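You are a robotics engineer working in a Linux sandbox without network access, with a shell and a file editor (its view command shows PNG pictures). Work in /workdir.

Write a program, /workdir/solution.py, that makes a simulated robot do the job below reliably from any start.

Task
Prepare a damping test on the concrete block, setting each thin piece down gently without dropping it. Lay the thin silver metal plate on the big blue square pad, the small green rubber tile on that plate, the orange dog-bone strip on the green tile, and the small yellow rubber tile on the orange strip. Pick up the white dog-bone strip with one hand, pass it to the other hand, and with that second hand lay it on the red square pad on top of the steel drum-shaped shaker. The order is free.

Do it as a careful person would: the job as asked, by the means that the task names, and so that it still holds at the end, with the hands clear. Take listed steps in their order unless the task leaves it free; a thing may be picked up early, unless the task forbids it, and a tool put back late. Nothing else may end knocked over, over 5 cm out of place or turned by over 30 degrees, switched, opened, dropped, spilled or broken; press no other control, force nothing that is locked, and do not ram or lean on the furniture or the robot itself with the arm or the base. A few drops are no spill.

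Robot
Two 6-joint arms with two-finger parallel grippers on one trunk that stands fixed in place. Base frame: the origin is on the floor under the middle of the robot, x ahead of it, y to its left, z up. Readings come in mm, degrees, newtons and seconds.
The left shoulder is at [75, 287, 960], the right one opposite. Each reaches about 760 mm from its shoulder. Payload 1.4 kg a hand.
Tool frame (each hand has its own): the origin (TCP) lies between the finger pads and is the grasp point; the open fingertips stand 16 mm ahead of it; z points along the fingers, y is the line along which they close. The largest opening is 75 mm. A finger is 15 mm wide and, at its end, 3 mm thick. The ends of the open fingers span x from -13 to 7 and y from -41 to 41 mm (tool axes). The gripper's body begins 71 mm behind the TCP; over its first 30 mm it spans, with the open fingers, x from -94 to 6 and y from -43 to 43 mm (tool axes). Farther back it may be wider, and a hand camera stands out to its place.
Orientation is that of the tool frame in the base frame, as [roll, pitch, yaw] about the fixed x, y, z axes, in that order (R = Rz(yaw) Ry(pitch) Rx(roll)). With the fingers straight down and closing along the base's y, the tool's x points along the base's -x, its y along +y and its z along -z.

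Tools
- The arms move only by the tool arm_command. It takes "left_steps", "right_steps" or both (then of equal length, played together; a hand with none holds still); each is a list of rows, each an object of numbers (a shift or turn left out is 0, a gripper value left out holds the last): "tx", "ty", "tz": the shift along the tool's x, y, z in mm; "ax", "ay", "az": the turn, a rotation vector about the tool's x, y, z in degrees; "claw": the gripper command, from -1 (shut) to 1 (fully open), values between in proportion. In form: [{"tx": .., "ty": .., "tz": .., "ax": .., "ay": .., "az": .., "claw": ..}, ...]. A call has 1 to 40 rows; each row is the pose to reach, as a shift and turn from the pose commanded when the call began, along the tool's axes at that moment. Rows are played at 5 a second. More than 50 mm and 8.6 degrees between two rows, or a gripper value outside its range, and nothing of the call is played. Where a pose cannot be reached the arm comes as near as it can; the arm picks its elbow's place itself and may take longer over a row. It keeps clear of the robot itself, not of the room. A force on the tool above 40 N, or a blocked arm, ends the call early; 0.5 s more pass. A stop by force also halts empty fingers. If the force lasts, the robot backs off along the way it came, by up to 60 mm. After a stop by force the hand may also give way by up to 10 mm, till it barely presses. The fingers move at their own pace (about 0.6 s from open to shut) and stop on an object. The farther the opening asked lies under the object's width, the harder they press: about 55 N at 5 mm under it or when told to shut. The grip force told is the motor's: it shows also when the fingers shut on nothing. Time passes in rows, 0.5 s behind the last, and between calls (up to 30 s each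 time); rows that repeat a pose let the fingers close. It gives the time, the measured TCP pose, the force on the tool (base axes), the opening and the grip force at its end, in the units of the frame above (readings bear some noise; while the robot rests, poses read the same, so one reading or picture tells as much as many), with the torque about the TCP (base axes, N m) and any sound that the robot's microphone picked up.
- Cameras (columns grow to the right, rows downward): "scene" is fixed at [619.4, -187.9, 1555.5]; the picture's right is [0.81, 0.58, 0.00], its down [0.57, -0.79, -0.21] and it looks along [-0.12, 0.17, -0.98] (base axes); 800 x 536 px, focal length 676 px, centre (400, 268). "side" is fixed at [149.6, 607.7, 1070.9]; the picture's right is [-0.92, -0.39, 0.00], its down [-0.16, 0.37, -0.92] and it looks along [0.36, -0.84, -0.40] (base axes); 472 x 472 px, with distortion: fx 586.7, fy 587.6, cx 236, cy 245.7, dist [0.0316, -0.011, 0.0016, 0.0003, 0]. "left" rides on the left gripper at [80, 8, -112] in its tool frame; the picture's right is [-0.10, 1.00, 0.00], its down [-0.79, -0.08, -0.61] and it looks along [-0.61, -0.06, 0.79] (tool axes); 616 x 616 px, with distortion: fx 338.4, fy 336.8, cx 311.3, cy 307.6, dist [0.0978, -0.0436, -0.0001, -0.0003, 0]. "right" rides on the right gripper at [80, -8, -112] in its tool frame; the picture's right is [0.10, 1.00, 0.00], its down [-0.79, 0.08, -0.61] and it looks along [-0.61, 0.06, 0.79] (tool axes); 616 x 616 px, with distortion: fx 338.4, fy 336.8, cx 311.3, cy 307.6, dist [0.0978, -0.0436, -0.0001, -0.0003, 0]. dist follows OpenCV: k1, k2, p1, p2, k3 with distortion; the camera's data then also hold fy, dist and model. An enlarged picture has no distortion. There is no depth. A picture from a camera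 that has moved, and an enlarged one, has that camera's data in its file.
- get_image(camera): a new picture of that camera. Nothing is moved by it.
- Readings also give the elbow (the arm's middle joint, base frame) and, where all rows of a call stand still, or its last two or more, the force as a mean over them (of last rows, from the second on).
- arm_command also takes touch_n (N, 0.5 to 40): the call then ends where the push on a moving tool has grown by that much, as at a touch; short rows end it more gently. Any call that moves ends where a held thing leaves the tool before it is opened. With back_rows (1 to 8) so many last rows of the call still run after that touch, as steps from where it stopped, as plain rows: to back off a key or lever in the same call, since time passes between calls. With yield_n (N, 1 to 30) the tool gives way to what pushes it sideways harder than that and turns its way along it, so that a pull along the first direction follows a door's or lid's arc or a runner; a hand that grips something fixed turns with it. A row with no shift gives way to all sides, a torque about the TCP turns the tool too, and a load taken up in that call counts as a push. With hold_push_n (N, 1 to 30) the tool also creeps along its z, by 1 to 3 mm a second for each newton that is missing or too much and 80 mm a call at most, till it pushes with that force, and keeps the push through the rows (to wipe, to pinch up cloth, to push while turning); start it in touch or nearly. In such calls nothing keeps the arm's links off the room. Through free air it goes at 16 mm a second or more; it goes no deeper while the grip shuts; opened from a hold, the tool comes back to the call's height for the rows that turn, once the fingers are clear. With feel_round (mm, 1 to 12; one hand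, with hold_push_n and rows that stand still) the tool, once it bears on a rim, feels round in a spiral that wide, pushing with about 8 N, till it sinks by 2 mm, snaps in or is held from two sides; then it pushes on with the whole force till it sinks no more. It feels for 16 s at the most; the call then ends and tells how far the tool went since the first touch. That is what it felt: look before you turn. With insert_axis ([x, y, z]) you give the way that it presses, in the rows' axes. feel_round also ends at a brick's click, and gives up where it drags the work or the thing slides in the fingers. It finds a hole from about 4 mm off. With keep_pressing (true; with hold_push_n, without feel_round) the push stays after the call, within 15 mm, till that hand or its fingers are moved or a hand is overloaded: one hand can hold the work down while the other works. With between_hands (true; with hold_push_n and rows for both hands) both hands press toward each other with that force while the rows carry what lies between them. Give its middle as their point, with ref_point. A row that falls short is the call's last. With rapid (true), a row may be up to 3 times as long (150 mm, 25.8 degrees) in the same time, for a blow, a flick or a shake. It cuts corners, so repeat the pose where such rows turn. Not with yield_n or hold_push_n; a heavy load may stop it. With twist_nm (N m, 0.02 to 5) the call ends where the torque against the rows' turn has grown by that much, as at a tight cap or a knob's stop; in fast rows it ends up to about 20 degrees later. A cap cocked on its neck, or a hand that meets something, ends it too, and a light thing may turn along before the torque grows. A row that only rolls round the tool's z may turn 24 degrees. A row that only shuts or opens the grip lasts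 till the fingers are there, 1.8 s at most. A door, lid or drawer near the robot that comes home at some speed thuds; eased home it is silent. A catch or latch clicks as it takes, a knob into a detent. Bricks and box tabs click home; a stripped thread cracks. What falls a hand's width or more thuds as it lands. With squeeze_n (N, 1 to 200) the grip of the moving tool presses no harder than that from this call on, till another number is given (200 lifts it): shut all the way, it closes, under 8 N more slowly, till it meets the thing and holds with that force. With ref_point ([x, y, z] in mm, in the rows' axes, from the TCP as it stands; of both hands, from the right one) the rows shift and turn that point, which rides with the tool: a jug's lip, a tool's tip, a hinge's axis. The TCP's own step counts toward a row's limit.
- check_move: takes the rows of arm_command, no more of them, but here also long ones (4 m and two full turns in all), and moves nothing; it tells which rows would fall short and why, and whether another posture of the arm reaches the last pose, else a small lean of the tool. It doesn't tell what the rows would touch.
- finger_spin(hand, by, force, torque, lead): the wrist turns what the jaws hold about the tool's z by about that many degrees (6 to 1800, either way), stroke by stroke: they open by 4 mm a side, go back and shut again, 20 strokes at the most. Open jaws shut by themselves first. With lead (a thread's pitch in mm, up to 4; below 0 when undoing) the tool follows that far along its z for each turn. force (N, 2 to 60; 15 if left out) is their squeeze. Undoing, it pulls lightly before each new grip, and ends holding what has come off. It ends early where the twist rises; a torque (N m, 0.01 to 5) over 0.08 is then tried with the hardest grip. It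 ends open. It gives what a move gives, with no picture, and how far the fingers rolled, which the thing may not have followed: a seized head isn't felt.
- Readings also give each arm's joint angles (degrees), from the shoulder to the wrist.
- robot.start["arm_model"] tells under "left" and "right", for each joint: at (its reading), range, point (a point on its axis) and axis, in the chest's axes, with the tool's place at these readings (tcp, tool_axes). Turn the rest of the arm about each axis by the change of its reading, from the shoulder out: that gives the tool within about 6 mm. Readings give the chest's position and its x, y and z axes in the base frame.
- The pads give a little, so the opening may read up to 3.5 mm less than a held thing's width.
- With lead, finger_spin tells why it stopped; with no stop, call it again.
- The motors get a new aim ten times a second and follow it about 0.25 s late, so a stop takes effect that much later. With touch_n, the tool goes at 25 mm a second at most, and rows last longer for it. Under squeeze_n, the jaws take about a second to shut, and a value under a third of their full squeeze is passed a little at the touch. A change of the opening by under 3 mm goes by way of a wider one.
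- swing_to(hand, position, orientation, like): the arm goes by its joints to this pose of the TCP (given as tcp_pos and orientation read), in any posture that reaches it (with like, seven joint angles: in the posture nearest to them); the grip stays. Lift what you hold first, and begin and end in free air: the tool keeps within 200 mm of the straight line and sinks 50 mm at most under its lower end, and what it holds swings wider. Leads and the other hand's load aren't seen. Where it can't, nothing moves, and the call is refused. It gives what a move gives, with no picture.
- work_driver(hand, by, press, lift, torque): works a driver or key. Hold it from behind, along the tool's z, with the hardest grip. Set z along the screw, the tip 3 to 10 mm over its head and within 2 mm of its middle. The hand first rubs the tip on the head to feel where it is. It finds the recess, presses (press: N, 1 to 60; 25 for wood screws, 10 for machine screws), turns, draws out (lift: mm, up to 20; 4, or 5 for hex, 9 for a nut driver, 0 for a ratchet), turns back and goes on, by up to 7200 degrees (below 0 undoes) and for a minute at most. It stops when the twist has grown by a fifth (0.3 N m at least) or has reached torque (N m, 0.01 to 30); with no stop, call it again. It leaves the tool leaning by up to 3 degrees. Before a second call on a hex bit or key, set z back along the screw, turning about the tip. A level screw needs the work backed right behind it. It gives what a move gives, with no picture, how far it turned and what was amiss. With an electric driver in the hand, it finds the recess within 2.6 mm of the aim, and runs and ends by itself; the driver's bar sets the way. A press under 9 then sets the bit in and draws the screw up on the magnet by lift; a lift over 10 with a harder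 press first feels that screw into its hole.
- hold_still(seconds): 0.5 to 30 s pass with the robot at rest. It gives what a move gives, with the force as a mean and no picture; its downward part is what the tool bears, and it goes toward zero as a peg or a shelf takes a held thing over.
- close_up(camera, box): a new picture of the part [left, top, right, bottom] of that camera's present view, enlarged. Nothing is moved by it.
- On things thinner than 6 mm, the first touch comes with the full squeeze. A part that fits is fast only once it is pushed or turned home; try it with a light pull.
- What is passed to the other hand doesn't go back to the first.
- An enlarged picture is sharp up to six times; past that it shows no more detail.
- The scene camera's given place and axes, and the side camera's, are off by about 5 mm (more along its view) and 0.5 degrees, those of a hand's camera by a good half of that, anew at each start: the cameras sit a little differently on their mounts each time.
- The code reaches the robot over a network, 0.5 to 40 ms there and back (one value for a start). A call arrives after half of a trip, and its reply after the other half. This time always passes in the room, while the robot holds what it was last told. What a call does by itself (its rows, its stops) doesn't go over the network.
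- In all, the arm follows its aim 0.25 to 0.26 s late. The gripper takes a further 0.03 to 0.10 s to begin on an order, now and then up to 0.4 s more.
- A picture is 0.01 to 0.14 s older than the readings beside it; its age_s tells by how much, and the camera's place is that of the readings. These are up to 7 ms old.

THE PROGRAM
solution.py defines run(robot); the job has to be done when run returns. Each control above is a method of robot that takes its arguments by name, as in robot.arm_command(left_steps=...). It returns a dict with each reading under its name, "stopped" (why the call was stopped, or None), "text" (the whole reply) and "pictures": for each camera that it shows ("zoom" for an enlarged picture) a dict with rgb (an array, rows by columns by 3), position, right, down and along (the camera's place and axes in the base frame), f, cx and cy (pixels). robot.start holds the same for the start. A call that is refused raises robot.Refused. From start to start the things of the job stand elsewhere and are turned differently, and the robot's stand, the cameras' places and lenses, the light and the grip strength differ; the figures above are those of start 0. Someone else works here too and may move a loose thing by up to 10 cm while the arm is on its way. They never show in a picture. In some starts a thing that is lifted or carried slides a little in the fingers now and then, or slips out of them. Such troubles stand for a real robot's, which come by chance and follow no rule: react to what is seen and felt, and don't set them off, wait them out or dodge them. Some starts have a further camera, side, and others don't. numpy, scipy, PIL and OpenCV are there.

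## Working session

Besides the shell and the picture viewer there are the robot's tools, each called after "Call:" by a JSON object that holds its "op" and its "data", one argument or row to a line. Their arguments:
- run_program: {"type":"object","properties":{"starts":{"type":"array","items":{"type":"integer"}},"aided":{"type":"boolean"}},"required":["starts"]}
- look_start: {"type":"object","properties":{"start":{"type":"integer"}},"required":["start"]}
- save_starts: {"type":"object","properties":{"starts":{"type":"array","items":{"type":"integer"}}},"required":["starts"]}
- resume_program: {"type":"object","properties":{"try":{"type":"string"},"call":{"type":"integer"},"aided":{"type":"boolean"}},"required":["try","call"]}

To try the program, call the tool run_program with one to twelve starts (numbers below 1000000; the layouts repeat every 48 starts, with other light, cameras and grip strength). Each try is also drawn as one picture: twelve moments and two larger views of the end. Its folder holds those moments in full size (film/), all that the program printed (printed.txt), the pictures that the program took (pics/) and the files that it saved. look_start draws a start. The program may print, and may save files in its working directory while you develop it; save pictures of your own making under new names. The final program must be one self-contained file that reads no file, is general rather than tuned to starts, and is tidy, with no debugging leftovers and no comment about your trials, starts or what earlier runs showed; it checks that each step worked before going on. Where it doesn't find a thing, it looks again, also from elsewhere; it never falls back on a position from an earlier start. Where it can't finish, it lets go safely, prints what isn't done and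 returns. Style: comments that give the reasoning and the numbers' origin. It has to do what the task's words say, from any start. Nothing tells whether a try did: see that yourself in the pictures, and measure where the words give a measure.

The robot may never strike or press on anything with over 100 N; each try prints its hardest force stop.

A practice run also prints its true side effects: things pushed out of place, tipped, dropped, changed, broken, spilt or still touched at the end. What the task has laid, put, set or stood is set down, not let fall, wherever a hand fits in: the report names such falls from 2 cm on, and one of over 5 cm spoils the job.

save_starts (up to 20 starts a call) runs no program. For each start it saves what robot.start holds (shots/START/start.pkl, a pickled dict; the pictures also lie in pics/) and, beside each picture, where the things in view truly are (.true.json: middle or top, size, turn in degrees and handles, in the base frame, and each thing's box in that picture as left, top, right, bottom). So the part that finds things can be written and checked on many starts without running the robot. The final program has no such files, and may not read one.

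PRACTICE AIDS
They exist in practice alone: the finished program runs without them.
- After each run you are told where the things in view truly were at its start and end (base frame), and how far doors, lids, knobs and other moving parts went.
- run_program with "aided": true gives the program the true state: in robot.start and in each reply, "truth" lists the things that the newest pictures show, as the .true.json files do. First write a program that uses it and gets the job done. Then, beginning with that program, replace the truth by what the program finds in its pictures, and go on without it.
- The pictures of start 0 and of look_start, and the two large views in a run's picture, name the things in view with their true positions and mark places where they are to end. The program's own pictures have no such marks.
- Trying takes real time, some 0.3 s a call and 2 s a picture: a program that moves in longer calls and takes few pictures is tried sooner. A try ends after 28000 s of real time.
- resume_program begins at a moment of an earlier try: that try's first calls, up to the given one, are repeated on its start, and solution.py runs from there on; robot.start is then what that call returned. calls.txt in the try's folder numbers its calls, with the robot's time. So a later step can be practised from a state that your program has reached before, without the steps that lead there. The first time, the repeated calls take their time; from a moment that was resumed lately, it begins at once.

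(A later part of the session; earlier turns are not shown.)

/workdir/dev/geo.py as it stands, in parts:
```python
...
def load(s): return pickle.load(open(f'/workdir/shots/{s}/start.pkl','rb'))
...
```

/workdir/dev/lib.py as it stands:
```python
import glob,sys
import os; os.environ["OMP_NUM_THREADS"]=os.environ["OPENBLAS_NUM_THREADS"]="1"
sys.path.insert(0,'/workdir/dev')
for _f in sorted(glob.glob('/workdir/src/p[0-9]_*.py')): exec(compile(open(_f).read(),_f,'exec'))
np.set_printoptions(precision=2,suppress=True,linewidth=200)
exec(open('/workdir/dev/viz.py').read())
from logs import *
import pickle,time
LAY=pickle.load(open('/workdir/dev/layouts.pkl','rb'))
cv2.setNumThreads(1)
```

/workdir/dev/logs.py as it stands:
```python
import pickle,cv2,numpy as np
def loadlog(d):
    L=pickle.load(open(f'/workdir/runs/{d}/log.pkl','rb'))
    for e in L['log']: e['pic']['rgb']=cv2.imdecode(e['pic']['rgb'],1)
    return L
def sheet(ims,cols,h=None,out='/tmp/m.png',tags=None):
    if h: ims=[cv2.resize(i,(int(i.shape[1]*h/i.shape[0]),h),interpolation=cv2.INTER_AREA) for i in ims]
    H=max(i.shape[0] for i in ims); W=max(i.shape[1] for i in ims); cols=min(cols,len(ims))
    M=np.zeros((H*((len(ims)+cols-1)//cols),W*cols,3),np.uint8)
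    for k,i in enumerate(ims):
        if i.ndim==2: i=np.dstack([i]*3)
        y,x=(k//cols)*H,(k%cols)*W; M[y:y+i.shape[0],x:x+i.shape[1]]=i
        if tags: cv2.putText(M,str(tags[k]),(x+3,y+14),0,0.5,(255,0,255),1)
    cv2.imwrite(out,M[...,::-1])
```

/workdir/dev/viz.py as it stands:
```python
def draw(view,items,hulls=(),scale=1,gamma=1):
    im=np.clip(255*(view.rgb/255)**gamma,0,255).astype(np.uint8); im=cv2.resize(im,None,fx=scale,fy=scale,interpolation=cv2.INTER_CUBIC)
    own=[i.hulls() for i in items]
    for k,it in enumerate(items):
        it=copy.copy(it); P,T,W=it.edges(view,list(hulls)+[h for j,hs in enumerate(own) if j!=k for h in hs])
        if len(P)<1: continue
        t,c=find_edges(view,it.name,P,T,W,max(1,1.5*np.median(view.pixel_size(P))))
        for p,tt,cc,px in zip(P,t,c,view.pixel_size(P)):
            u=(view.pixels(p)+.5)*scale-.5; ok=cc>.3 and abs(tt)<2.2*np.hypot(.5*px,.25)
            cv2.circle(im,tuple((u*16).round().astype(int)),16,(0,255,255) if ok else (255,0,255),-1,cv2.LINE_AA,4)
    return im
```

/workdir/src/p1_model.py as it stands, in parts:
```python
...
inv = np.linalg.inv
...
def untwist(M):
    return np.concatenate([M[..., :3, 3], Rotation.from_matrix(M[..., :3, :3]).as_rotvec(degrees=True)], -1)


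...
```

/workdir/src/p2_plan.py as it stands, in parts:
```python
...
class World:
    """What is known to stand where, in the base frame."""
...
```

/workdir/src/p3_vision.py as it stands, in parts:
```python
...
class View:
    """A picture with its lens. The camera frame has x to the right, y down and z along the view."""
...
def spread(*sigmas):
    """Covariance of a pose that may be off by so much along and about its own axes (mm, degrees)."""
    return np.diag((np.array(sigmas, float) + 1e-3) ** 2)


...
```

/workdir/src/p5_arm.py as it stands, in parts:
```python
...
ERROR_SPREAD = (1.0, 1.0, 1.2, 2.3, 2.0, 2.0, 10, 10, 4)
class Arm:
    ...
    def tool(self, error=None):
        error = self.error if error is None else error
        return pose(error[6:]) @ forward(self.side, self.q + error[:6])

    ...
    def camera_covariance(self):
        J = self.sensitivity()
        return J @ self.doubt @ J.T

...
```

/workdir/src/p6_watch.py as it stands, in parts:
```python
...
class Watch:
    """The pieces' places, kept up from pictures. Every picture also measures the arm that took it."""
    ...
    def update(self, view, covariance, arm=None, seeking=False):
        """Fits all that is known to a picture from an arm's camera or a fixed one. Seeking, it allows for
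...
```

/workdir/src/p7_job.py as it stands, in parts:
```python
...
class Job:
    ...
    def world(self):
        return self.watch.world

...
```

```bash
cd /workdir && cat runs/008_start1/trace.txt | cut -c1-230; cat runs/008_start3/trace.txt | cut -c1-230 | head -20
```

```text
[  0   0.0] look0S - re1.0/1.0 bl1.0/1.0 gr1.0/1.0 ye0.8/1.0 or1.0/1.0 wh1.0/1.0 pl0.8/1.0 bo0.9/0.4 bl->[411.  -28.1 550. ] gr->[392.5 114.2 550. ] ye->[486.6  82.8 572. ] or->[621.8 153.  550. ] wh->[552.5 201.2 550. ] pl->[ 440
[  0   0.0] look1S l bl1.0/1.0 gr1.0/1.0 ye1.0/1.0 or1.0/1.0 wh1.0/1.0 pl1.0/1.0 bo0.6/0.5 tip[ 280.4  172.4 1009.3] d[-0.9  2.7 -3.3  1.6 -0.2 -2.3] 1.2s
[  1   9.2] look2S r bl1.0/1.0 ye0.7/1.0 or1.0/0.1 pl0.9/1.0 bo0.9/0.4 tip[ 272.8 -440.1 1003.6] d[-4.   4.4 -0.1 -1.4 -1.1  1.7] 0.7s
[  2  10.6] == pick  white left {'heading': 0, 'along': -47, 'tilt': np.float64(15.0), 'lean': 0, 'skew': 0}
[  2  10.6]   path least99 0.0s
[  3  13.7]   move r len81 miss[ 0.7 -0.8  1.2][-0.2 -0.7 -0.1] F[ 3.5 -1.8  2. ] w75.4
[  3  13.7]   path least55 0.0s
[  4  18.3]   move l len458 miss[-0.1  1.7 -0.1][-0.2  0.1 -0. ] F[-4.3  0.9  3.2] w37.0
[  5  18.3] look3S l ye0.9/0.5 or0.9/0.2 wh1.0/1.0 bo0.9/0.1 tip[497.8 202.5 602. ] d[ 2.6  2.2  2.2  0.  -0.4  0. ] 1.0s
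[  6  21.1]   move l len40 miss[-0.9 -1.1 -0.3][ 0.2 -0.1  0.2] F[-3.7  1.4  3. ] w37.0
[  7  21.1] look4  l ye0.9/0.2 or1.0/0.1 wh1.0/1.0 tip[499.7 200.3 561.8] d[-1.1  3.1 -0.   0.1  0.  -0.3] 0.3s
[  8  22.5]   move l len2 miss[-0.9  0.7  0. ][0.1 0.2 0.1] F[-2.8  1.4  2.6] w37.0
[  9  24.2]   move l len14 miss[-0.1 -0.1  2.2][-0.1  0.   0.1] F[-4.9  1.1  5.2] w37.0
[ 10  24.2] look5  l ye0.6/0.2 or1.0/0.1 wh1.0/1.0 tip[499.6 198.4 549.8] d[-0.2  0.  -0.2 -0.1  0.  -0. ] 0.3s
[ 11  26.1]   grip l 0 -> 22.7 51.7N moved[ 0.9 -0.   0.3]
[ 12  28.0]   move l len30 miss[-3.3  1.4 -1.4][-0.1  0.5  0. ] F[ 4.9 -1.5 -4.4] w22.7
[ 13  28.0] look6  l ye0.9/0.4 bo1.0/0.1 *wh0.9/0.7 tip[495.5 199.6 577.4] d[ 1.4  0.2  0.2 -0.1  0.2  0. ] dhold[-3.3  0.4  0.7 -0.2 -1.6  0.4] off[ -77.1  268.1 -328.6] lev[0.8 0.1] 0.3s
[ 13  28.0] == hand_over white left
[ 13  28.0]   path least27 0.5s
[ 14  35.9]   move l len492 miss[-0.8 -0.7 -0.9][-0.   0.1  0.2] F[-3.9  2.4  2.5] w22.7
[ 15  35.9] look7S l bl0.9/0.4 gr0.8/0.3 ye0.9/1.0 or1.0/0.2 pl1.0/0.7 bo1.0/0.3 *wh0.8/0.7 tip[454.4 163.9 625.9] d[ 1.6 -0.7 -2.4 -0.1  0.1  0. ] dhold[-0.4 -0.1  0.2  0.5 -0.  -0.1] off[-190.9  190.1 -280.8] lev[-0.2  0.4] 0.6s
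[ 15  35.9]   path least32 0.0s
[ 16  41.7]   move r len549 miss[-1.7 -0.3 -1. ][-0.   0.2  0.3] F[-0.1 -0.9  3.8] w44.2
[ 17  41.7] look8S r gr0.9/1.0 ye0.6/0.6 or0.7/0.1 wh0.9/0.9 bo0.5/0.1 tip[391.   39.  650.1] d[ 5.2 -9.4 -0.5  0.6  0.9 -0.6] ye->[549.1 145.3 550. ][ 61.2  67.3 -22.   -0.   -0.    7.8] wh->[426.6 117.9 623.8][ 5.6 -1.  -1.4 -1.
[ 18  44.9]   move r len32 miss[ 0.3  0.3 -0. ][ 0.   0.1 -0.2] F[-0.3 -1.   2.4] w44.2
[ 19  44.9] look9  r bl1.0/0.3 gr0.9/1.0 ye0.0/0.6 or0.7/0.1 wh0.4/0.9 bo0.4/0.1 tip[394.5  62.3 628.7] d[ 0.7  0.5 -0.3  0.1  0.3 -0. ] 0.3s
[ 20  46.3]   move r len2 miss[-0.4 -1.3 -1.3][-0.1  0.3  0.3] F[-1.6 -0.7  3.6] w44.2
[ 21  47.2]   move r len2 miss[ 0.6 -0.1 -0.1][ 0.2  0.  -0.3] F[ 0.4 -0.5 -4.2] w44.2
[ 22  48.7]   move r len16 miss[0.7 0.1 0.5][ 0.2 -0.1  0. ] F[-0.4 -1.8  2.7] w44.2
[ 23  48.7] look10  r bl1.0/0.2 gr0.9/1.0 ye0.0/0.6 or0.1/0.1 wh0.5/0.6 bo0.4/0.1 tip[402.8  76.1 621.1] d[-0.2  0.5 -0.5  0.1 -0.1 -0.1] 0.3s
[ 24  50.0]   move r len4 miss[ 0.4  0.3 -0.1][-0.  -0.   0.3] F[-0.9 -1.1  3.3] w44.2
[ 25  51.2]   grip r 0 -> 22.9 52.3N moved[ 1.  -0.3  0.2]
[ 26  52.5]   grip l 40 -> 40.0 0.2N moved[-2.   0.5  0.6]
[ 27  54.4]   move l len45 miss[-0.3 -0.5 -1.3][ 0.3 -0.1 -0.1] F[ 2.  -1.3 -1.8] w40.0
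[ 27  54.4]   path least37 0.0s
[ 28  60.9]   move l len562 miss[-0.3 -0.6  2.7][-0.3 -0.5 -0.2] F[-1.3 -0.4 -3.3] w40.0
[ 29  60.9] look11S r bl1.0/0.2 gr0.9/1.0 or0.0/0.3 bo0.3/0.1 *wh0.5/0.7 tip[404.   78.1 619.6] d[ 0.3  0.8  0.  -0.   0.  -0. ] LOST yellow dhold[-0.  0.  0. -0. -0.  0.] off[-194.9  187.6 -283.3] lev[-2.  -1.1] 2.3s
[ 29  60.9] == lay white right
[ 29  60.9]   path least29 1.1s
[ 30  72.0]   move r len593 miss[-1.9 -0.8 -3.4][-0.   0.8 -0.1] F[-7.1 -3.7 -0.3] w23.1
[ 31  72.0] look12S r re1.0/0.8 *wh0.5/0.6 tip[568.9 -80.1 935.1] d[-1.7  7.4 -4.8 -0.6 -0.4 -0.1] dhold[-0.7  0.1 -0.7 -0.5 -2.5 -0. ] off[-9.5  7.2 29.5] lev[ 2.9 -0.6] 0.9s
[ 32  74.6]   move r len27 miss[-0.1  0.4 -0.9][-0.1  0.4 -0. ] F[-1.5 -0.2  2.5] w23.1
[ 33  74.6] look13  r re0.9/0.8 *wh0.7/0.7 tip[577.9 -87.3 910.1] d[ 0.3 -0.6  0.2 -0.1  0.2  0. ] dhold[-1.2 -0.1  3.   0.8  2.6  0. ] off[0.6 0.5 9.4] lev[-2.1  0.7] 0.4s
[ 34  76.1]   move r len9 miss[-1.8 -0.6 -3.1][-0.1  0.1 -0.1] F[-2.4  0.9 -0.1] w23.1
[ 35  77.0]   move r len4 miss[-1.6  0.  -1.6][ 0.2  0.5 -0.1] F[-4.  -1.7 -0.1] w23.1
[ 36  78.0]   move r len2 miss[0.6 0.1 0.9][ 0.1 -0.3 -0.1] F[ 0.4 -0.6  0.1] w23.1
[ 37  78.0] look14  r re0.9/0.7 *wh0.7/0.7 tip[577.  -87.3 908.9] d[ 0.4  0.  -0.   0.   0.  -0. ] dhold[ 0.7 -0.   0.5  0.1  0.8  0. ] off[-0.8 -0.1  7.3] lev[-1.1  0.2] 0.4s
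[ 38  80.1]   move r len8 miss[ 0.2 -0.1  3.1][-0.2 -0.3 -0. ] F[-4.4 -1.4  1. ] w23.1
[ 39  80.1] look15  r re0.9/0.6 *wh0.8/0.7 tip[577.6 -87.4 904.4] d[-0.4 -0.  -0.  -0.  -0.1  0. ] dhold[ 0.5 -0.   0.   0.1  0.1  0. ] off[-0.6 -0.2  2.2] lev[-0.5 -0. ] 0.4s
[ 39  80.1] == release white right
[ 40  82.1]   grip r 34 -> 34.0 0.1N moved[0.4 0.5 0.7]
[ 41  84.5]   move r len40 miss[-1.  -0.4 -3.3][-0.1  0.5 -0. ] F[-0.3  0.1 -2.7] w34.0
[ 42  84.5] look16S r re0.9/0.8 wh0.9/1.0 tip[576.7 -87.2 941.1] d[ 0.3  0.1  0.5  0.1 -0.   0.1] 1.2s
[ 42  84.5] == pick  plate right {'heading': 180, 'along': 0, 'tilt': np.float64(30.0), 'lean': 0, 'skew': 0}
[ 42  84.5]   path least26 0.9s
[ 43  92.2]   move r len527 miss[0.9 1.2 1.2][-0.2  0.  -0. ] F[-2.3 -2.8  4.2] w43.0
[ 44  92.2] look17S r bl1.0/0.7 pl0.9/1.0 bo1.0/0.3 tip[ 408.2 -136.9  593.6] d[-5.6 -3.6  0.3  0.3 -0.7  0.1] 1.0s
[ 44  92.2]   path least22 0.0s
[ 45  94.7]   move r len40 miss[ 0.6  0.6 -0.2][-0.2 -0.1  0.1] F[-2.4 -2.   3.9] w43.0
[ 46  94.7] look18S r bl0.9/0.7 pl1.0/1.0 bo1.0/0.3 tip[ 436.8 -108.3  588.2] d[ 0.4 -0.6  1.6  0.2 -0.2  0.2] 1.1s
[ 47  97.4]   move r len30 miss[1.8 0.9 1.8][-0.1 -0.4  0.1] F[-1.8 -2.3  2.7] w43.0
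[ 48  97.4] look19  r bl0.9/0.7 pl0.8/1.0 bo1.0/0.2 tip[ 436.1 -107.7  559.3] d[ 0.5 -0.3 -0.1  0.1 -0.  -0. ] 0.4s
[ 49  98.9]   move r len2 miss[0.7 0.1 0.6][ 0.   0.2 -0.2] F[-2.7 -1.4  4.8] w43.0
[ 50 100.4]   move r len10 miss[0.9 1.8 4.1][ 0.1 -0.  -0. ] F[-5.3 -2.  10. ] w42.9
[ 51 100.4] look20  r bl0.8/0.6 pl0.8/1.0 bo1.0/0.2 tip[ 436.3 -106.5  551.6] d[-0.   0.2 -0.2  0.  -0.1 -0. ] 0.3s
[ 52 101.9]   grip r 0 -> 28.8 51.9N moved[4.8 2.  1.1]
[ 53 103.8]   move r len30 miss[-2.6 -1.9 -3.8][ 0.3  0.4 -0.2] F[ 1.7  1.3 -5.6] w28.8
[ 54 103.8] look21  r bl0.9/0.7 bo1.0/0.3 *pl0.8/0.8 tip[ 437.9 -106.3  578.2] d[ 1.1 -0.1  0.2  0.   0.1 -0. ] dhold[-0.5 -0.4 -2.  -0.1 -1.6  0.3] off[ 33.  -75.2   6.3] lev[ 1.  -0.2] 0.5s
[ 54 103.8] == lay plate right
[ 54 103.8]   path least17 0.3s
[ 55 108.8]   move r len292 miss[-1.3 -0.4 -2. ][ 0.   0.4 -0.1] F[-3.9 -2.2  3.4] w28.8
[ 56 108.8] look22S r bl0.8/0.8 gr1.0/1.0 or0.2/0.2 bo0.8/0.2 *pl1.0/0.8 tip[405.6 -37.1 599.9] d[ 0.5 -2.1 -0.3  0.4  0.1  0.2] gr->[390.7 113.6 550. ][-1.2  2.6  0.   0.   0.   0.3] dhold[ 1.7  0.1  0.2 -0.5  0.8  0.1] off[-2.8 
[ 57 111.3]   move r len21 miss[ 0.1 -0.8 -0.7][-0.1 -0.1  0.2] F[-0.8 -1.1  2.2] w28.8
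[ 58 111.3] look23  r bl0.8/0.7 gr1.0/1.0 or0.0/0.1 bo1.0/0.2 *pl0.9/0.8 tip[407.9 -34.8 578.7] d[ 0.5 -0.   0.1 -0.   0.  -0. ] dhold[ 0.1  0.  -0.1 -0.   0.2 -0.1] off[-0.4 -1.4  6.9] lev[-0.3 -0.1] 0.3s
[ 59 112.5]   move r len2 miss[-0.6 -1.7 -1.5][-0.1  0.1 -0. ] F[-2.1 -1.8  2.4] w28.8
[ 60 113.5]   move r len2 miss[-1.1 -0.1 -0.8][-0.1  0.1 -0. ] F[-0.5 -0.9 -2.4] w28.8
[ 61 114.4]   move r len1 miss[-0.4 -1.2 -0.6][ 0.   0.2 -0. ] F[-0.6 -0.6 -2.4] w28.8
[ 62 115.3]   move r len1 miss[-0.6  0.9 -0.2][-0.2 -0.1 -0. ] F[ 0.7  1.1 -3.3] w28.8
[ 63 115.3] look24  r bl0.8/0.8 gr1.0/1.0 or0.0/0.1 bo0.9/0.2 *pl0.9/0.8 tip[407.1 -33.2 576.8] d[ 0.9 -0.   0.1  0.   0.1 -0. ] dhold[-0.  0.  0.  0. -0. -0.] off[-1.2  0.2  5. ] lev[-0.  -0.1] 0.5s
[ 64 117.4]   move r len7 miss[ 1.1 -0.7  1.7][-0.  -0.2  0.2] F[-2.4 -2.7  3.9] w28.8
[ 65 117.4] look25  r bl0.8/0.8 gr1.0/1.0 or0.6/0.1 bo0.8/0.2 *pl0.9/0.8 tip[408.7 -32.6 572.5] d[-0.8  1.6 -0.1 -0.1 -0.2 -0.2] dhold[-0.  -0.  -0.1  0.   0.  -0. ] off[0.3 1.  0.7] lev[-0.4 -0. ] 0.4s
[ 65 117.4] == release plate right
[ 66 119.4]   grip r 40 -> 39.7 0.0N moved[0.1 0.8 0.4]
[ 67 121.7]   move r len40 miss[-1.  -0.6 -0.9][-0.1 -0.  -0.1] F[ 0.9  0.7 -2.4] w39.7
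[ 68 121.7] look26S r bl0.9/1.0 gr1.0/1.0 or0.3/0.4 pl0.9/1.0 bo0.7/0.2 tip[407.6 -32.9 611.9] d[ 0.2 -0.3  0.   0.  -0.   0. ] 1.9s
[ 68 121.7] == pick  green right {'heading': 0, 'along': 0, 'tilt': np.float64(15.0), 'lean': 0, 'skew': 0}
[ 68 121.7]   path least34 0.0s
[ 69 126.1]   move r len147 miss[ 0.3 -0.3  2. ][ 0.2 -0.  -0.1] F[-6.8 -9.2  5.4] w56.7
[ 70 126.1] look27S r bl1.0/0.3 gr1.0/1.0 pl0.7/0.2 tip[387.5 110.  607.3] d[ 0.2 -1.1  3.7  0.1  0.  -0. ] 1.2s
[ 71 128.9]   move r len31 miss[1.9 1.5 2.7][-0.2 -0.3  0.1] F[-5.2 -5.6  3.7] w56.7
[ 72 128.9] look28  r bl1.0/0.2 gr1.0/1.0 tip[387.4 111.7 578.2] d[ 0.7  1.5  0.3  0.   0.  -0.2] 0.4s
[ 73 130.3]   move r len4 miss[0.6 0.9 1.4][-0.  -0.2  0.1] F[ 2.1  1.4 -0.9] w56.7
[ 74 132.4]   move r len22 miss[-1.9  0.6 -0.1][-0.1  0.  -0.1] F[-8.  -9.7  6.9] w56.7
[ 75 132.4] look29  r bl0.9/0.1 gr1.0/1.0 tip[385.7 109.5 554. ] d[-0.3 -1.2 -0.   0.  -0.1  0.1] 0.4s
[ 76 134.5]   grip r 0 -> 43.0 51.4N moved[0.8 0.  0.3]
[ 77 136.4]   move r len30 miss[-0.8 -1.6 -4.6][-0. -0.  0.] F[ 4.4  3.7 -3.6] w43.0
[ 78 136.4] look30  r bl0.9/0.3 *gr1.0/0.7 tip[385.  107.6 578.8] d[0.9 0.1 0.6 0.  0.1 0. ] dhold[ 0.7  0.   0.2  0.3  0.7 -0.3] off[-22.6 139.8   3.1] lev[-0.5  0.3] 0.4s
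[ 78 136.4] == lay green right
[ 78 136.4]   path least28 0.5s
[ 79 142.2]   move r len351 miss[-0.7 -0.7 -1.4][0.  0.4 0.1] F[-4.8 -3.9  3.2] w43.0
[ 80 142.2] look31S r bl0.9/0.7 or0.7/0.4 pl0.8/0.7 bo0.7/0.2 *gr1.0/0.7 tip[407.9 -31.  608.1] d[-3.4  1.3 -2.9 -0.1 -0.2  0. ] dhold[ 0.1  0.1 -0.   0.2 -0.1  0.1] off[-0.   2.1 32.3] lev[0.1 0.2] 1.3s
[ 81 145.1]   move r len24 miss[ 0.7  0.7 -1. ][ 0.  -0.1  0.2] F[-3.1 -2.6  2.7] w43.0
[ 82 145.1] look32  r bl0.8/0.7 or0.4/0.4 pl0.7/0.3 bo0.7/0.2 *gr1.0/0.7 tip[408.5 -33.5 582.8] d[ 0.6 -0.7 -0.2  0.   0.1  0.1] dhold[-0.2 -0.  -0.1 -0.  -0.8 -0.1] off[ 0.5 -0.7  7. ] lev[ 0.8 -0. ] 0.5s
[ 83 146.5]   move r len4 miss[-2.1  0.1 -0.8][-0.1  0.2 -0.1] F[-3.  -1.6  2.8] w43.0
[ 84 147.5]   move r len2 miss[ 0.4 -0.1  0.6][0.  0.  0.1] F[-1.2 -1.3 -1. ] w43.0
[ 85 147.5] look33  r bl0.8/0.7 or0.4/0.4 pl0.8/0.3 bo0.7/0.2 *gr0.9/0.7 tip[408.2 -33.8 581.8] d[ 1.  -0.6  0.5  0.   0.1  0.1] dhold[-0.1 -0.  -0.  -0.1 -0.4 -0. ] off[ 0.1 -1.1  5.8] lev[ 0.4 -0.1] 0.5s
[ 86 149.7]   move r len7 miss[-0.8 -0.3  1.3][-0.2  0.1 -0.2] F[-3.9 -2.9  4.3] w43.0
[ 87 149.7] look34  r bl0.8/0.7 or0.3/0.3 pl0.8/0.3 bo0.6/0.2 *gr1.0/0.7 tip[408.1 -33.2 576.4] d[-0.8 -0.6 -0.3  0.1 -0.1  0. ] dhold[ 0.2  0.   0.1 -0.   0.9  0.1] off[ 0.1 -0.4  0.5] lev[-0.8  0. ] 0.4s
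[ 87 149.7] == release green right
[ 88 152.2]   grip r 54 -> 54.2 0.0N moved[0.6 0.1 0.3]
[ 89 154.5]   move r len40 miss[1.6 0.4 0.7][-0.  -0.1  0. ] F[ 2.9  0.8 -3.6] w54.2
[ 90 154.5] look35S r bl0.9/0.8 or0.7/0.4 pl0.6/0.3 gr1.0/1.0 bo0.6/0.3 tip[409.9 -32.9 617.2] d[ 0.4  0.3  0.3 -0.   0.  -0. ] 1.3s
[ 90 154.5] == pick  orange left {'heading': 180, 'along': -47, 'tilt': np.float64(20.0), 'lean': 0, 'skew': 0}
[ 90 154.5]   path least27 0.5s
[ 91 161.9]   move r len531 miss[-0.7 -0.9 -2.9][ 0.1  0.1 -0. ] F[-3.7  1.6 -2.3] w54.2
[ 91 161.9]   path least35 0.0s
[ 92 167.0]   move l len517 miss[-0.5 -0.8  0.6][0.1 0.1 0.2] F[-12.3   4.2   4.8] w36.9
[ 93 167.0] look36S l or1.0/1.0 bo0.9/0.2 tip[567.  158.4 590. ] d[ 2.4  1.8 -0.8 -0.2  0.5  0. ] 1.0s
[ 94 169.6]   move l len28 miss[2.3 1.  0.3][-0.1 -0.4 -0.1] F[-4.   1.7  2.7] w36.9
[ 95 169.6] look37  l or0.9/1.0 bo0.8/0.2 tip[570.7 157.3 561.7] d[ 1.3 -1.7  0.   0.   0.2  0.2] 0.5s
[ 96 171.9]   move l len14 miss[-1.4  0.   4.8][ 0.1  0.7 -0. ] F[-8.4  2.4  7.1] w36.9
[ 97 171.9] look38  l or0.9/1.0 bo0.9/0.1 tip[568.2 157.6 552.4] d[-0.2 -0.6 -0.3  0.  -0.   0.1] 0.5s
[ 98 173.6]   grip l 0 -> 22.8 51.7N moved[1.3 0.4 0.3]
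[ 99 175.5]   move l len30 miss[-8.   2.7 -6.6][-0.2  1.2  0.1] F[ 1.7 -0.7 -2.7] w22.8
[100 175.5] look39  l bo0.9/0.1 *or0.9/0.7 tip[561.2 161.1 575.7] d[0. 0. 0. 0. 0. 0.] dhold[-0.9  0.1 -1.2  0.1  0.2 -0.1] off[200.6 185.9 -15. ] lev[ 1.4 -0.4] 0.4s
[100 175.5] == lay orange left
[100 175.5]   path least22 0.4s
[101 182.6]   move l len469 miss[-0.3  0.7 -1.3][-0.1  0.2 -0.1] F[-4.6  3.7  3.3] w22.8
[102 182.6] look40S l bl1.0/0.7 pl0.9/0.3 gr0.8/0.5 bo0.7/0.3 *or0.4/0.7 tip[372.6   7.2 631.4] d[ 1.   1.7  0.8 -0.2  0.1 -0.2] dhold[-0.  0. -0.  0. -0. -0.] off[ 0.6  2.1 41.6] lev[ 0.3 -0.1] 1.2s
[103 185.8]   move l len34 miss[-1.   0.5 -0.6][ 0.1  0.5 -0. ] F[-1.8  3.5  2.7] w22.8
[104 185.8] look41  l bl1.0/0.6 bo0.7/0.2 *or0.7/0.7 tip[370.6   7.2 596. ] d[ 0.7  0.6  0.1 -0.   0.  -0. ] dhold[ 0.7 -0.1  0.6 -0.2  0.3  0.1] off[-2.   2.5  6.6] lev[ 0.4 -0.1] 0.5s
[105 187.2]   move l len3 miss[ 0.6  0.1 -0.7][-0.1  0.1 -0.1] F[-3.1  3.1  3.6] w22.8
[106 187.2] look42  l bl1.0/0.6 bo0.7/0.2 *or0.7/0.7 tip[372.8   5.2 594. ] d[ 0.2 -0.2  0.  -0.  -0.  -0. ] dhold[ 0.3 -0.   0.2 -0.1 -0.1 -0. ] off[-0.   0.8  5. ] lev[ 0.2 -0.2] 0.5s
[107 189.4]   move l len7 miss[1.1 0.3 3.4][-0.1 -0.1 -0.1] F[-3.8  3.9  4.7] w22.8
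[108 189.4] look43  l bl1.0/0.6 bo0.8/0.1 *or0.7/0.7 tip[373.3   4.7 590.2] d[ 0.2 -0.7 -0.   0.  -0.   0.1] dhold[ 0.3  0.1  0.3 -0.1  0.1 -0.1] off[0.2 0.4 1.8] lev[-0.1 -0.2] 0.4s
[108 189.4] == release orange left
[109 191.4]   grip l 34 -> 34.1 0.0N moved[ 0.3 -0.7  0.9]
[110 193.8]   move l len40 miss[ 0.8 -0.4 -0.6][ 0.  -0.2  0.1] F[ 2.4 -2.2 -3.7] w34.1
[111 193.8] look44S l bl0.9/0.8 pl0.9/0.3 gr0.9/0.7 or0.8/1.0 ye0.8/1.0 bo0.9/0.2 tip[374.3   3.8 629.5] d[ 0.2 -0.1  0.5 -0.   0.   0. ] ye->[487.   79.6 572. ] 2.2s
[111 193.8] == pick  yellow right {'heading': 270, 'along': -7, 'tilt': np.float64(50.0), 'lean': 0, 'skew': 0}
[111 193.8]   path least36 0.0s
[112 201.2]   move l len530 miss[-1.9 -1.  -2.5][0.1 0.5 0. ] F[-4.2 -2.6 -4. ] w34.1
[112 201.2]   path least34 0.0s
[113 207.0]   move r len610 miss[-0.   1.2  1.1][-0.1  0.2  0.1] F[-3.4 -7.2  5.3] w57.1
[114 207.0] look45S r bl1.0/0.2 pl0.8/0.1 gr0.9/0.4 or1.0/0.1 ye0.6/1.0 bo0.6/0.3 tip[447.2  82.4 613.4] d[ 2.   1.5  2.8 -0.1  0.  -0.4] 1.5s
[115 210.1]   move r len33 miss[-0.1  0.9  1.2][-0.2 -0.1  0. ] F[-4.9 -4.2  3.7] w57.1
[116 210.1] look46  r bl1.0/0.2 ye0.5/1.0 bo0.4/0.3 tip[474.6  82.9 598.8] d[ 1.   2.2 -1.1 -0.1 -0.  -0.2] 0.5s
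[117 211.5]   move r len4 miss[-0.4  2.6  0.6][-0.2 -0.1 -0. ] F[-3.8 -3.1  2.7] w57.1
[118 212.4]   move r len3 miss[1.  0.4 1.1][-0.1 -0.1  0.1] F[ 4.6  8.1 -6.9] w57.1
[119 214.5]   move r len22 miss[0.8 2.  3.1][-0.3 -0.3  0.3] F[-2.7 -4.   3.9] w57.1
[120 214.5] look47  r bl1.0/0.2 ye0.1/1.0 bo0.5/0.2 tip[477.1  80.9 578.3] d[ 0.  -0.5  0.4  0.1 -0.  -0. ] 0.4s
[121 216.1]   grip r 0 -> 42.9 51.4N moved[ 0.8  0.1 -0.6]
[122 218.0]   move r len30 miss[-0.5 -1.4 -1.7][ 0.1  0.2 -0.3] F[ 3.   3.5 -3.6] w42.9
[123 218.0] look48  r bl1.0/0.2 pl0.9/0.2 bo0.9/0.2 *ye0.3/0.8 tip[476.1  79.3 604.9] d[ 1.1 -0.5  0.   0.   0.1 -0.1] dhold[ 0.  0.  0.  0. -0.  0.] off[ 72.3 109.1   6.9] lev[ 0.1 -0.2] 0.5s
[123 218.0] == lay yellow right
[123 218.0]   path least5 0.0s
[124 221.2]   move r len160 miss[-0.1 -1.  -0.5][0.1 0.2 0.2] F[ 0.   0.5 -4.9] w42.9
[125 221.2] look49S r bl0.7/0.7 pl0.7/0.3 gr0.5/0.8 or0.5/1.0 bo0.7/0.2 *ye0.4/0.6 tip[403.9 -38.4 629.9] d[-0.6  0.6 -3.1 -0.2 -0.2  0.1] dhold[ 0.  0.  0.  0. -0.  0.] off[-2.3 -2.1 31.9] lev[ 0.2 -0.1] 2.7s
[126 225.4]   move r len24 miss[-0.7 -0.1 -1.9][-0.1  0.2 -0.2] F[ 0.  -0.4  2.4] w42.9
[127 225.4] look50  r bl0.7/0.8 pl0.5/0.3 gr0.7/0.6 or0.5/0.9 bo1.0/0.1 *ye0.4/0.8 tip[406.6 -37.4 603.4] d[ 0.  -1.6  0.8  0.  -0.2  0.1] dhold[ 0.  0.  0.  0. -0.  0.] off[ 0.4 -1.1  5.4] lev[-0.1  0. ] 0.5s
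[128 226.9]   move r len1 miss[-0.1 -0.6 -0.4][0.  0.2 0.3] F[ 0.3 -1.  -3.2] w42.9
[129 226.9] look51  r bl0.7/0.8 pl0.5/0.3 gr0.7/0.6 or0.5/0.8 bo1.0/0.1 *ye0.4/0.8 tip[406.  -37.8 603.2] d[ 0.6 -0.9 -0.   0.  -0.   0. ] dhold[ 0.  0.  0.  0. -0.  0.] off[-0.1 -1.8  5.1] lev[0.1 0.2] 0.6s
[130 229.3]   move r len7 miss[1.9 1.7 2.5][ 0.2 -0.7 -0.1] F[-1.8 -1.8  6.6] w42.9
[131 229.3] look52  r bl0.7/0.7 pl0.6/0.3 gr0.6/0.6 or0.5/0.8 *ye0.5/0.6 tip[408.1 -34.9 599.6] d[-0.4 -0.9 -0.3  0.  -0.1  0.1] dhold[ 0.  0.  0.  0. -0.  0.] off[2.1 1.  1.7] lev[-0.2 -0.8] 0.5s
[131 229.3] == release yellow right
[132 231.4]   grip r 54 -> 54.0 0.0N moved[1.6 0.3 0.8]
[133 233.7]   move r len40 miss[2.8 1.2 2.5][ 0.1 -0.6 -0.1] F[ 1.1  0.3 -3.7] w54.0
[134 233.7] look53S r bl0.9/0.4 pl0.7/0.3 gr0.7/0.6 or0.6/0.8 ye0.6/1.0 bo0.6/0.2 tip[411.6 -33.3 643.6] d[-0.5  0.6 -0.7 -0.1 -0.1 -0.1] ye->[418.6 -26.6 594. ][-0.4 -3.1  0.  -0.   0.  -0.6] 1.5s
[134 233.7]   path least34 0.0s
[135 240.0]   move r len499 miss[ 0.4 -0.6 -0.6][ 0.   0.4 -0.2] F[-5.2  2.6 -4.2] w54.0
[  0   0.0] look0S - re0.9/1.0 bl0.9/1.0 gr1.0/1.0 ye1.0/1.0 or1.0/1.0 wh1.0/1.0 pl0.8/1.0 bo0.6/0.5 re->[ 616.  -163.9  886. ][-2.9  1.4 -0.  -0.  -0.   0.2] bl->[399.  -48.9 550. ] gr->[429.9  36.7 550. ] ye->[480.2 -17.8 572. ]
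[  0   0.0] look1S l bl1.0/1.0 gr1.0/1.0 ye1.0/1.0 or1.0/1.0 wh1.0/1.0 pl0.9/1.0 bo0.5/0.5 tip[ 252.2   81.  1011.4] d[ 1.3  3.  -4.6  1.  -0.3 -1.6] 1.2s
[  1   8.6] look2S r re0.1/0.2 bl1.0/1.0 gr1.0/1.0 ye0.7/1.0 or1.0/0.5 wh0.8/0.4 pl0.8/1.0 bo0.9/0.4 tip[ 280.3 -163.  1006.5] d[-1.4  6.2 -0.6  0.1 -0.7  0.1] 1.2s
[  2  10.7] == pick  white left {'heading': 180, 'along': -47, 'tilt': np.float64(15.0), 'lean': 0, 'skew': 0}
[  2  10.7]   path least99 0.0s
[  3  16.1]   move r len238 miss[-0.5  0.9 -1.6][-0.2  0.5 -0. ] F[-0.4  1.9 -0.7] w75.0
[  3  16.1]   path least55 0.0s
[  4  20.9]   move l len499 miss[-0.7  1.3 -0. ][-0.3  0.4  0. ] F[-8.2  3.7  3. ] w36.9
[  5  20.9] look3S l gr1.0/0.1 or1.0/0.9 wh1.0/1.0 bo1.0/0.1 tip[537.3 119.3 601.5] d[10.6  3.2  0.6  0.2 -0.2 -0. ] 0.6s
[  6  23.3]   move l len41 miss[-0.  -0.8  2.6][-0.   0.1  0.2] F[-0.1  0.4  0.5] w36.9
[  7  23.3] look4  l or0.0/0.8 wh0.4/1.0 tip[548.9 112.  565.8] d[-0.  0. -0. -0. -0.  0.] 0.3s
[  7  23.3] TROUBLE the white piece is not to be seen
[  7  23.3] Traceback (most recent call last):
  File "solution.py", line 1688, in run
    try: _run(Spy(robot))
         ~~~~^^^^^^^^^^^^
  File "solution.py", line 1611, in run
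    Job(robot).work()
    ~~~~~~~~~~~~~~~^^
  File "solution.py", line 1605, in work
```

View /workdir/runs/008_start1/film.png

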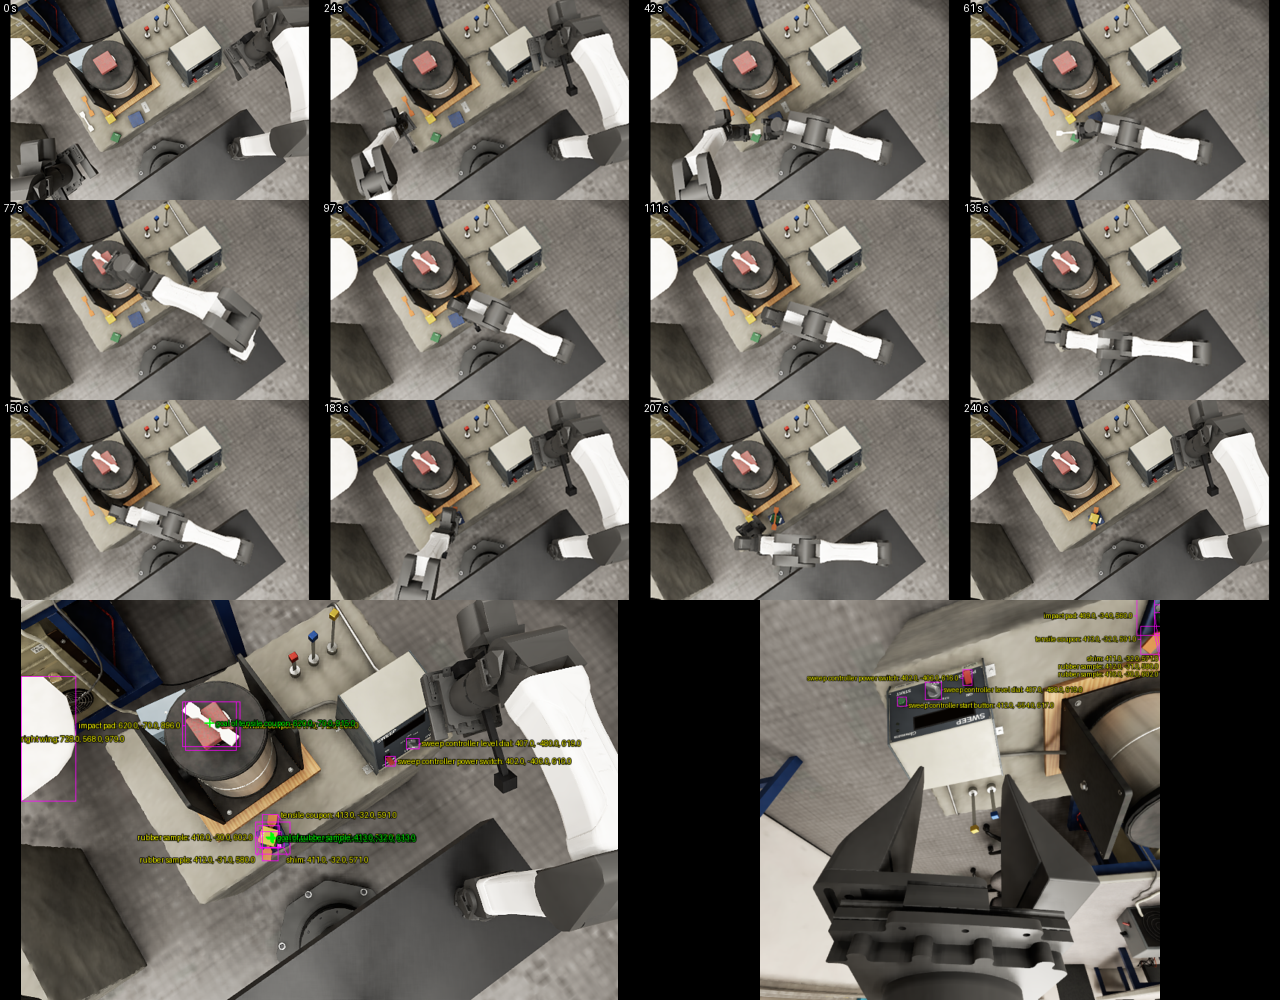

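```bash
cd /workdir && cat > dev/ov.py <<'E'
import sys,cv2,glob; sys.path.insert(0,'/workdir/dev')
from logs import sheet
# usage: ov.py COLS HEIGHT CROP(0/1) run:n,n,n ...
ims=[];tags=[]
for a in sys.argv[4:]:
    r,ns=a.split(':'); d=sorted(glob.glob(f'/workdir/runs/*{r}'))[-1]
    for n in ns.split(','):
        for k in (range(int(n.split('-')[0]),int(n.split('-')[1])+1) if '-' in n else [int(n)]):
            im=cv2.imread(f'{d}/o{k:03d}.jpg')[...,::-1]
            if sys.argv[3]=='1' and im.shape[0]==616: im=im[30:410,118:498]
            ims.append(im); tags.append(f'{r}:{k}')
sheet(ims,int(sys.argv[1]),int(sys.argv[2]),tags=tags)
E
python3 dev/ov.py 4 480 1 start3:3,4 start1:8,9,10,12,40,45,46,47,48,52
```

```text
(no output)
```

View /tmp/m.png

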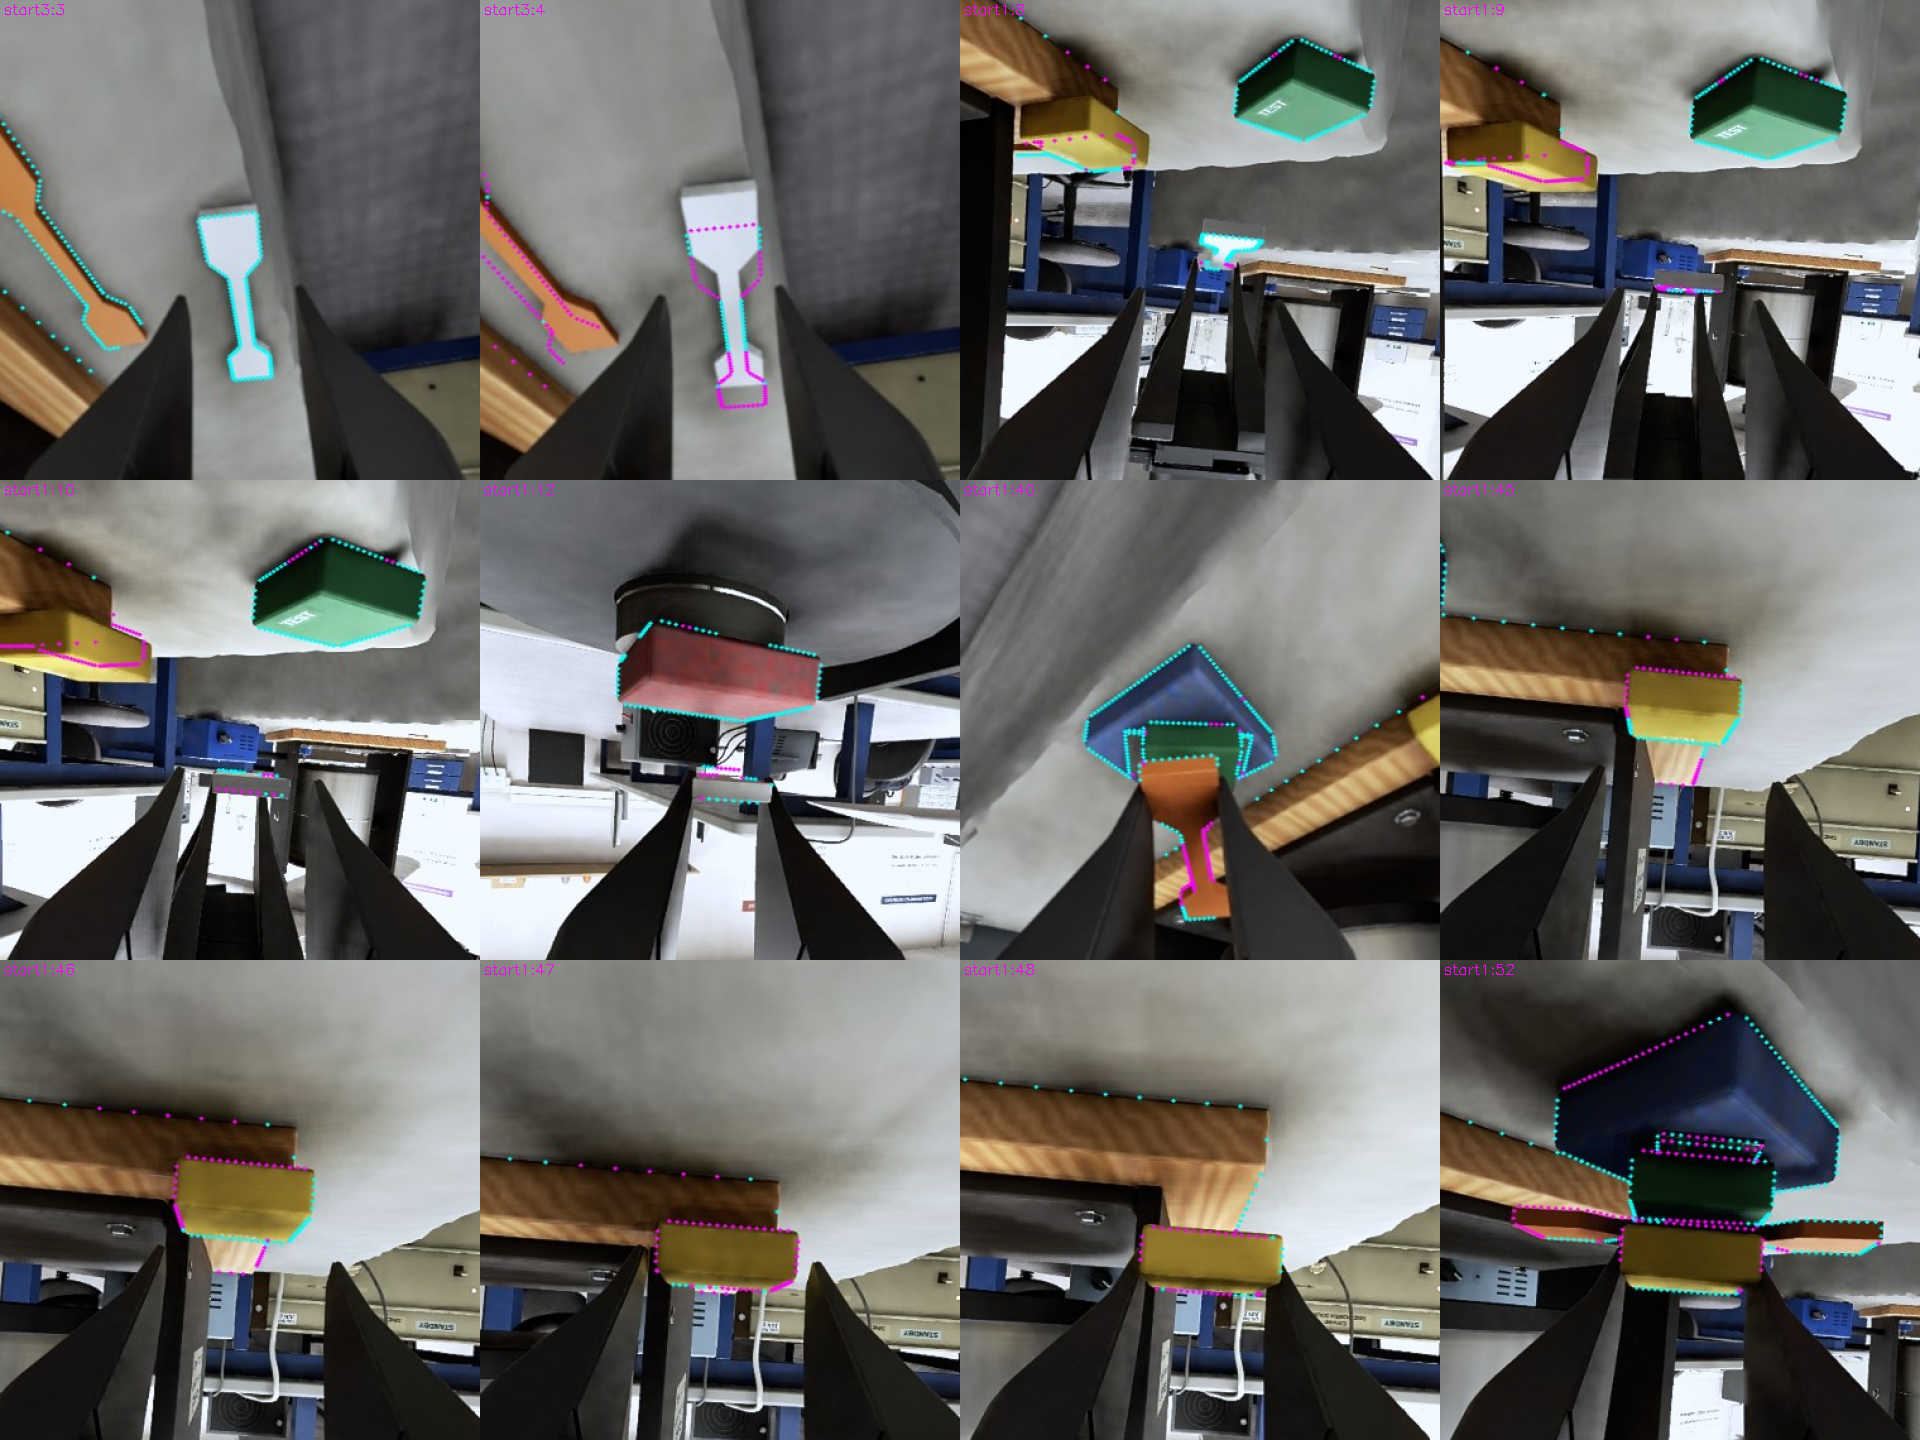

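```bash
cd /workdir && cat > dev/replay.py <<'E'
from lib import *
import json
class Rob: pass
def looks(run):
    d=sorted(glob.glob(f'/workdir/runs/*{run}'))[-1]; out={}
    pics={}
    for f in sorted(glob.glob(d+'/pics/*.json')):
        if 'true' in f: continue
        p=json.load(open(f)); pics[(os.path.basename(f)[4:-5],tuple(np.round(p['position'],1)))]=(f,p)
    for b in pickle.load(open(d+'/looks.pkl','rb')):
        e=pickle.loads(b); e['dir']=d
        if e['pic'] is None or e['call']<3: f=d+f'/pics/000_{e["side"]}.json'; p=json.load(open(f))
        else: f,p=pics[(e['side'],tuple(np.round(e['pic']['position'],1)))]
        e['file']=f.replace('.json','.png'); e['p']=p; out[e['n']]=e
    return out
def restore(e):
    arms={}
    for s,v in e['arms'].items():
        a=Arm.__new__(Arm); a.__dict__.update(copy.deepcopy(v)); arms[s]=a
    w=Watch.__new__(Watch); w.__dict__.update(copy.deepcopy(e['watch'])); w.arms=arms; w.world=World(*e['world'])
    p=dict(e['p']); p['rgb']=cv2.imread(e['file'])[...,::-1]
    v=View(p,w.gains[e['side']]); v.camera=e['camera']
    return w,arms[e['side']],v
E
cd dev && cat > /tmp/t.py <<'E'
import sys; sys.path.insert(0,'/workdir/dev')
from replay import *
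E=looks('start3')
for n in (1,3,4):
    e=E[n]; w,a,v=restore(e); print(n,e['file'][-14:],e['p'].get('age_s'),a.mount_errors)
    cov=e['cov']+(spread(10,10,10,2,2,2) if n==4 else 0); a.doubt=a.doubt+(spread(*ERROR_SPREAD) if n==4 else 0)
    it=w.update(v,a.camera_covariance(),a,True)
    print([(i.name,round(i.support,1)) for i in it if i.seen>.1],'q',a.q,'aim-q',a.aim-a.q,'err',a.error,'\n  true-read',a.tool()[:3,3]-a.reading[:3,3],untwist(inv(a.reading)@a.tool())[3:],'white',w.world.pieces['white'][:3,3])
E
python3 /tmp/t.py; cat ../runs/008_start3/calls.txt | cut -c1-200; cat ../runs/008_start3/pics/00[1-9]*.json | head -c 1500
```

```text
1 s/000_left.png 0.036 [array([ 2.69, -1.07,  0.45])]
[('blue', 1.0), ('green', 1.0), ('yellow', 1.0), ('orange', 1.0), ('white', 1.0), ('plate', 0.9), ('board', 0.5)] q [-42.03  13.54  79.67  86.67  -0.43 -41.83] aim-q [ 0. -0.  0.  0.  0.  0.] err [ 0.4  -0.5  -0.33 -0.05 -0.54 -1.2  -2.49  4.67  0.67] 
  true-read [-1.37  3.48  4.66] [ 1.   -0.3  -1.59] white [597.12 110.71 550.  ]
3 s/007_left.png 0.023 [array([ 2.69, -1.07,  0.45]), array([ 2.95, -0.97, -0.71])]
[('green', 1.0), ('orange', 1.0), ('white', 1.0), ('board', 1.0)] q [-21.22  85.95  46.01  34.78   3.98 -10.82] aim-q [ 0.22  0.15  0.91 -0.7  -0.59  0.28] err [ 0.23 -0.06  0.02 -1.1  -0.62 -1.39 -9.41  6.05  2.46] 
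  true-read [-4.84  3.48  3.22] [ 0.78 -1.   -1.68] white [599.19 106.49 550.  ]
4 s/010_left.png 0.028 [array([ 2.69, -1.07,  0.45]), array([ 2.95, -0.97, -0.71]), array([ 2.95, -0.95, -0.59])]
[('orange', 1.0), ('white', 1.0), ('board', 1.0)] q [-21.49 102.8   18.94  44.66   4.09 -11.32] aim-q [-0.01  1.22 -0.49  0.15 -0.03 -0.36] err [ 0.47 -0.55 -0.55 -2.54 -1.35 -1.87 -8.63  9.19  2.8 ] 
  true-read [ 7.63  1.95 11.33] [ 1.96 -3.27 -2.54] white [598.62 107.17 550.  ]
1 8.6 s swing_to
2 10.7 s swing_to
3 16.1 s arm_command
4 20.9 s arm_command
5 20.9 s get_image
6 23.3 s arm_command
7 23.3 s get_image
{"position": [442.8, 138.5, 703.5], "right": [0.2617, 0.964, 0.0466], "down": [0.5932, -0.1987, 0.7802], "along": [0.7613, -0.1766, -0.6239], "f": 338.4, "cx": 311.3, "cy": 307.6, "fy": 336.8, "dist": [0.0978, -0.0436, -0.0001, -0.0003, 0], "model": "radial", "age_s": 0.023}
```

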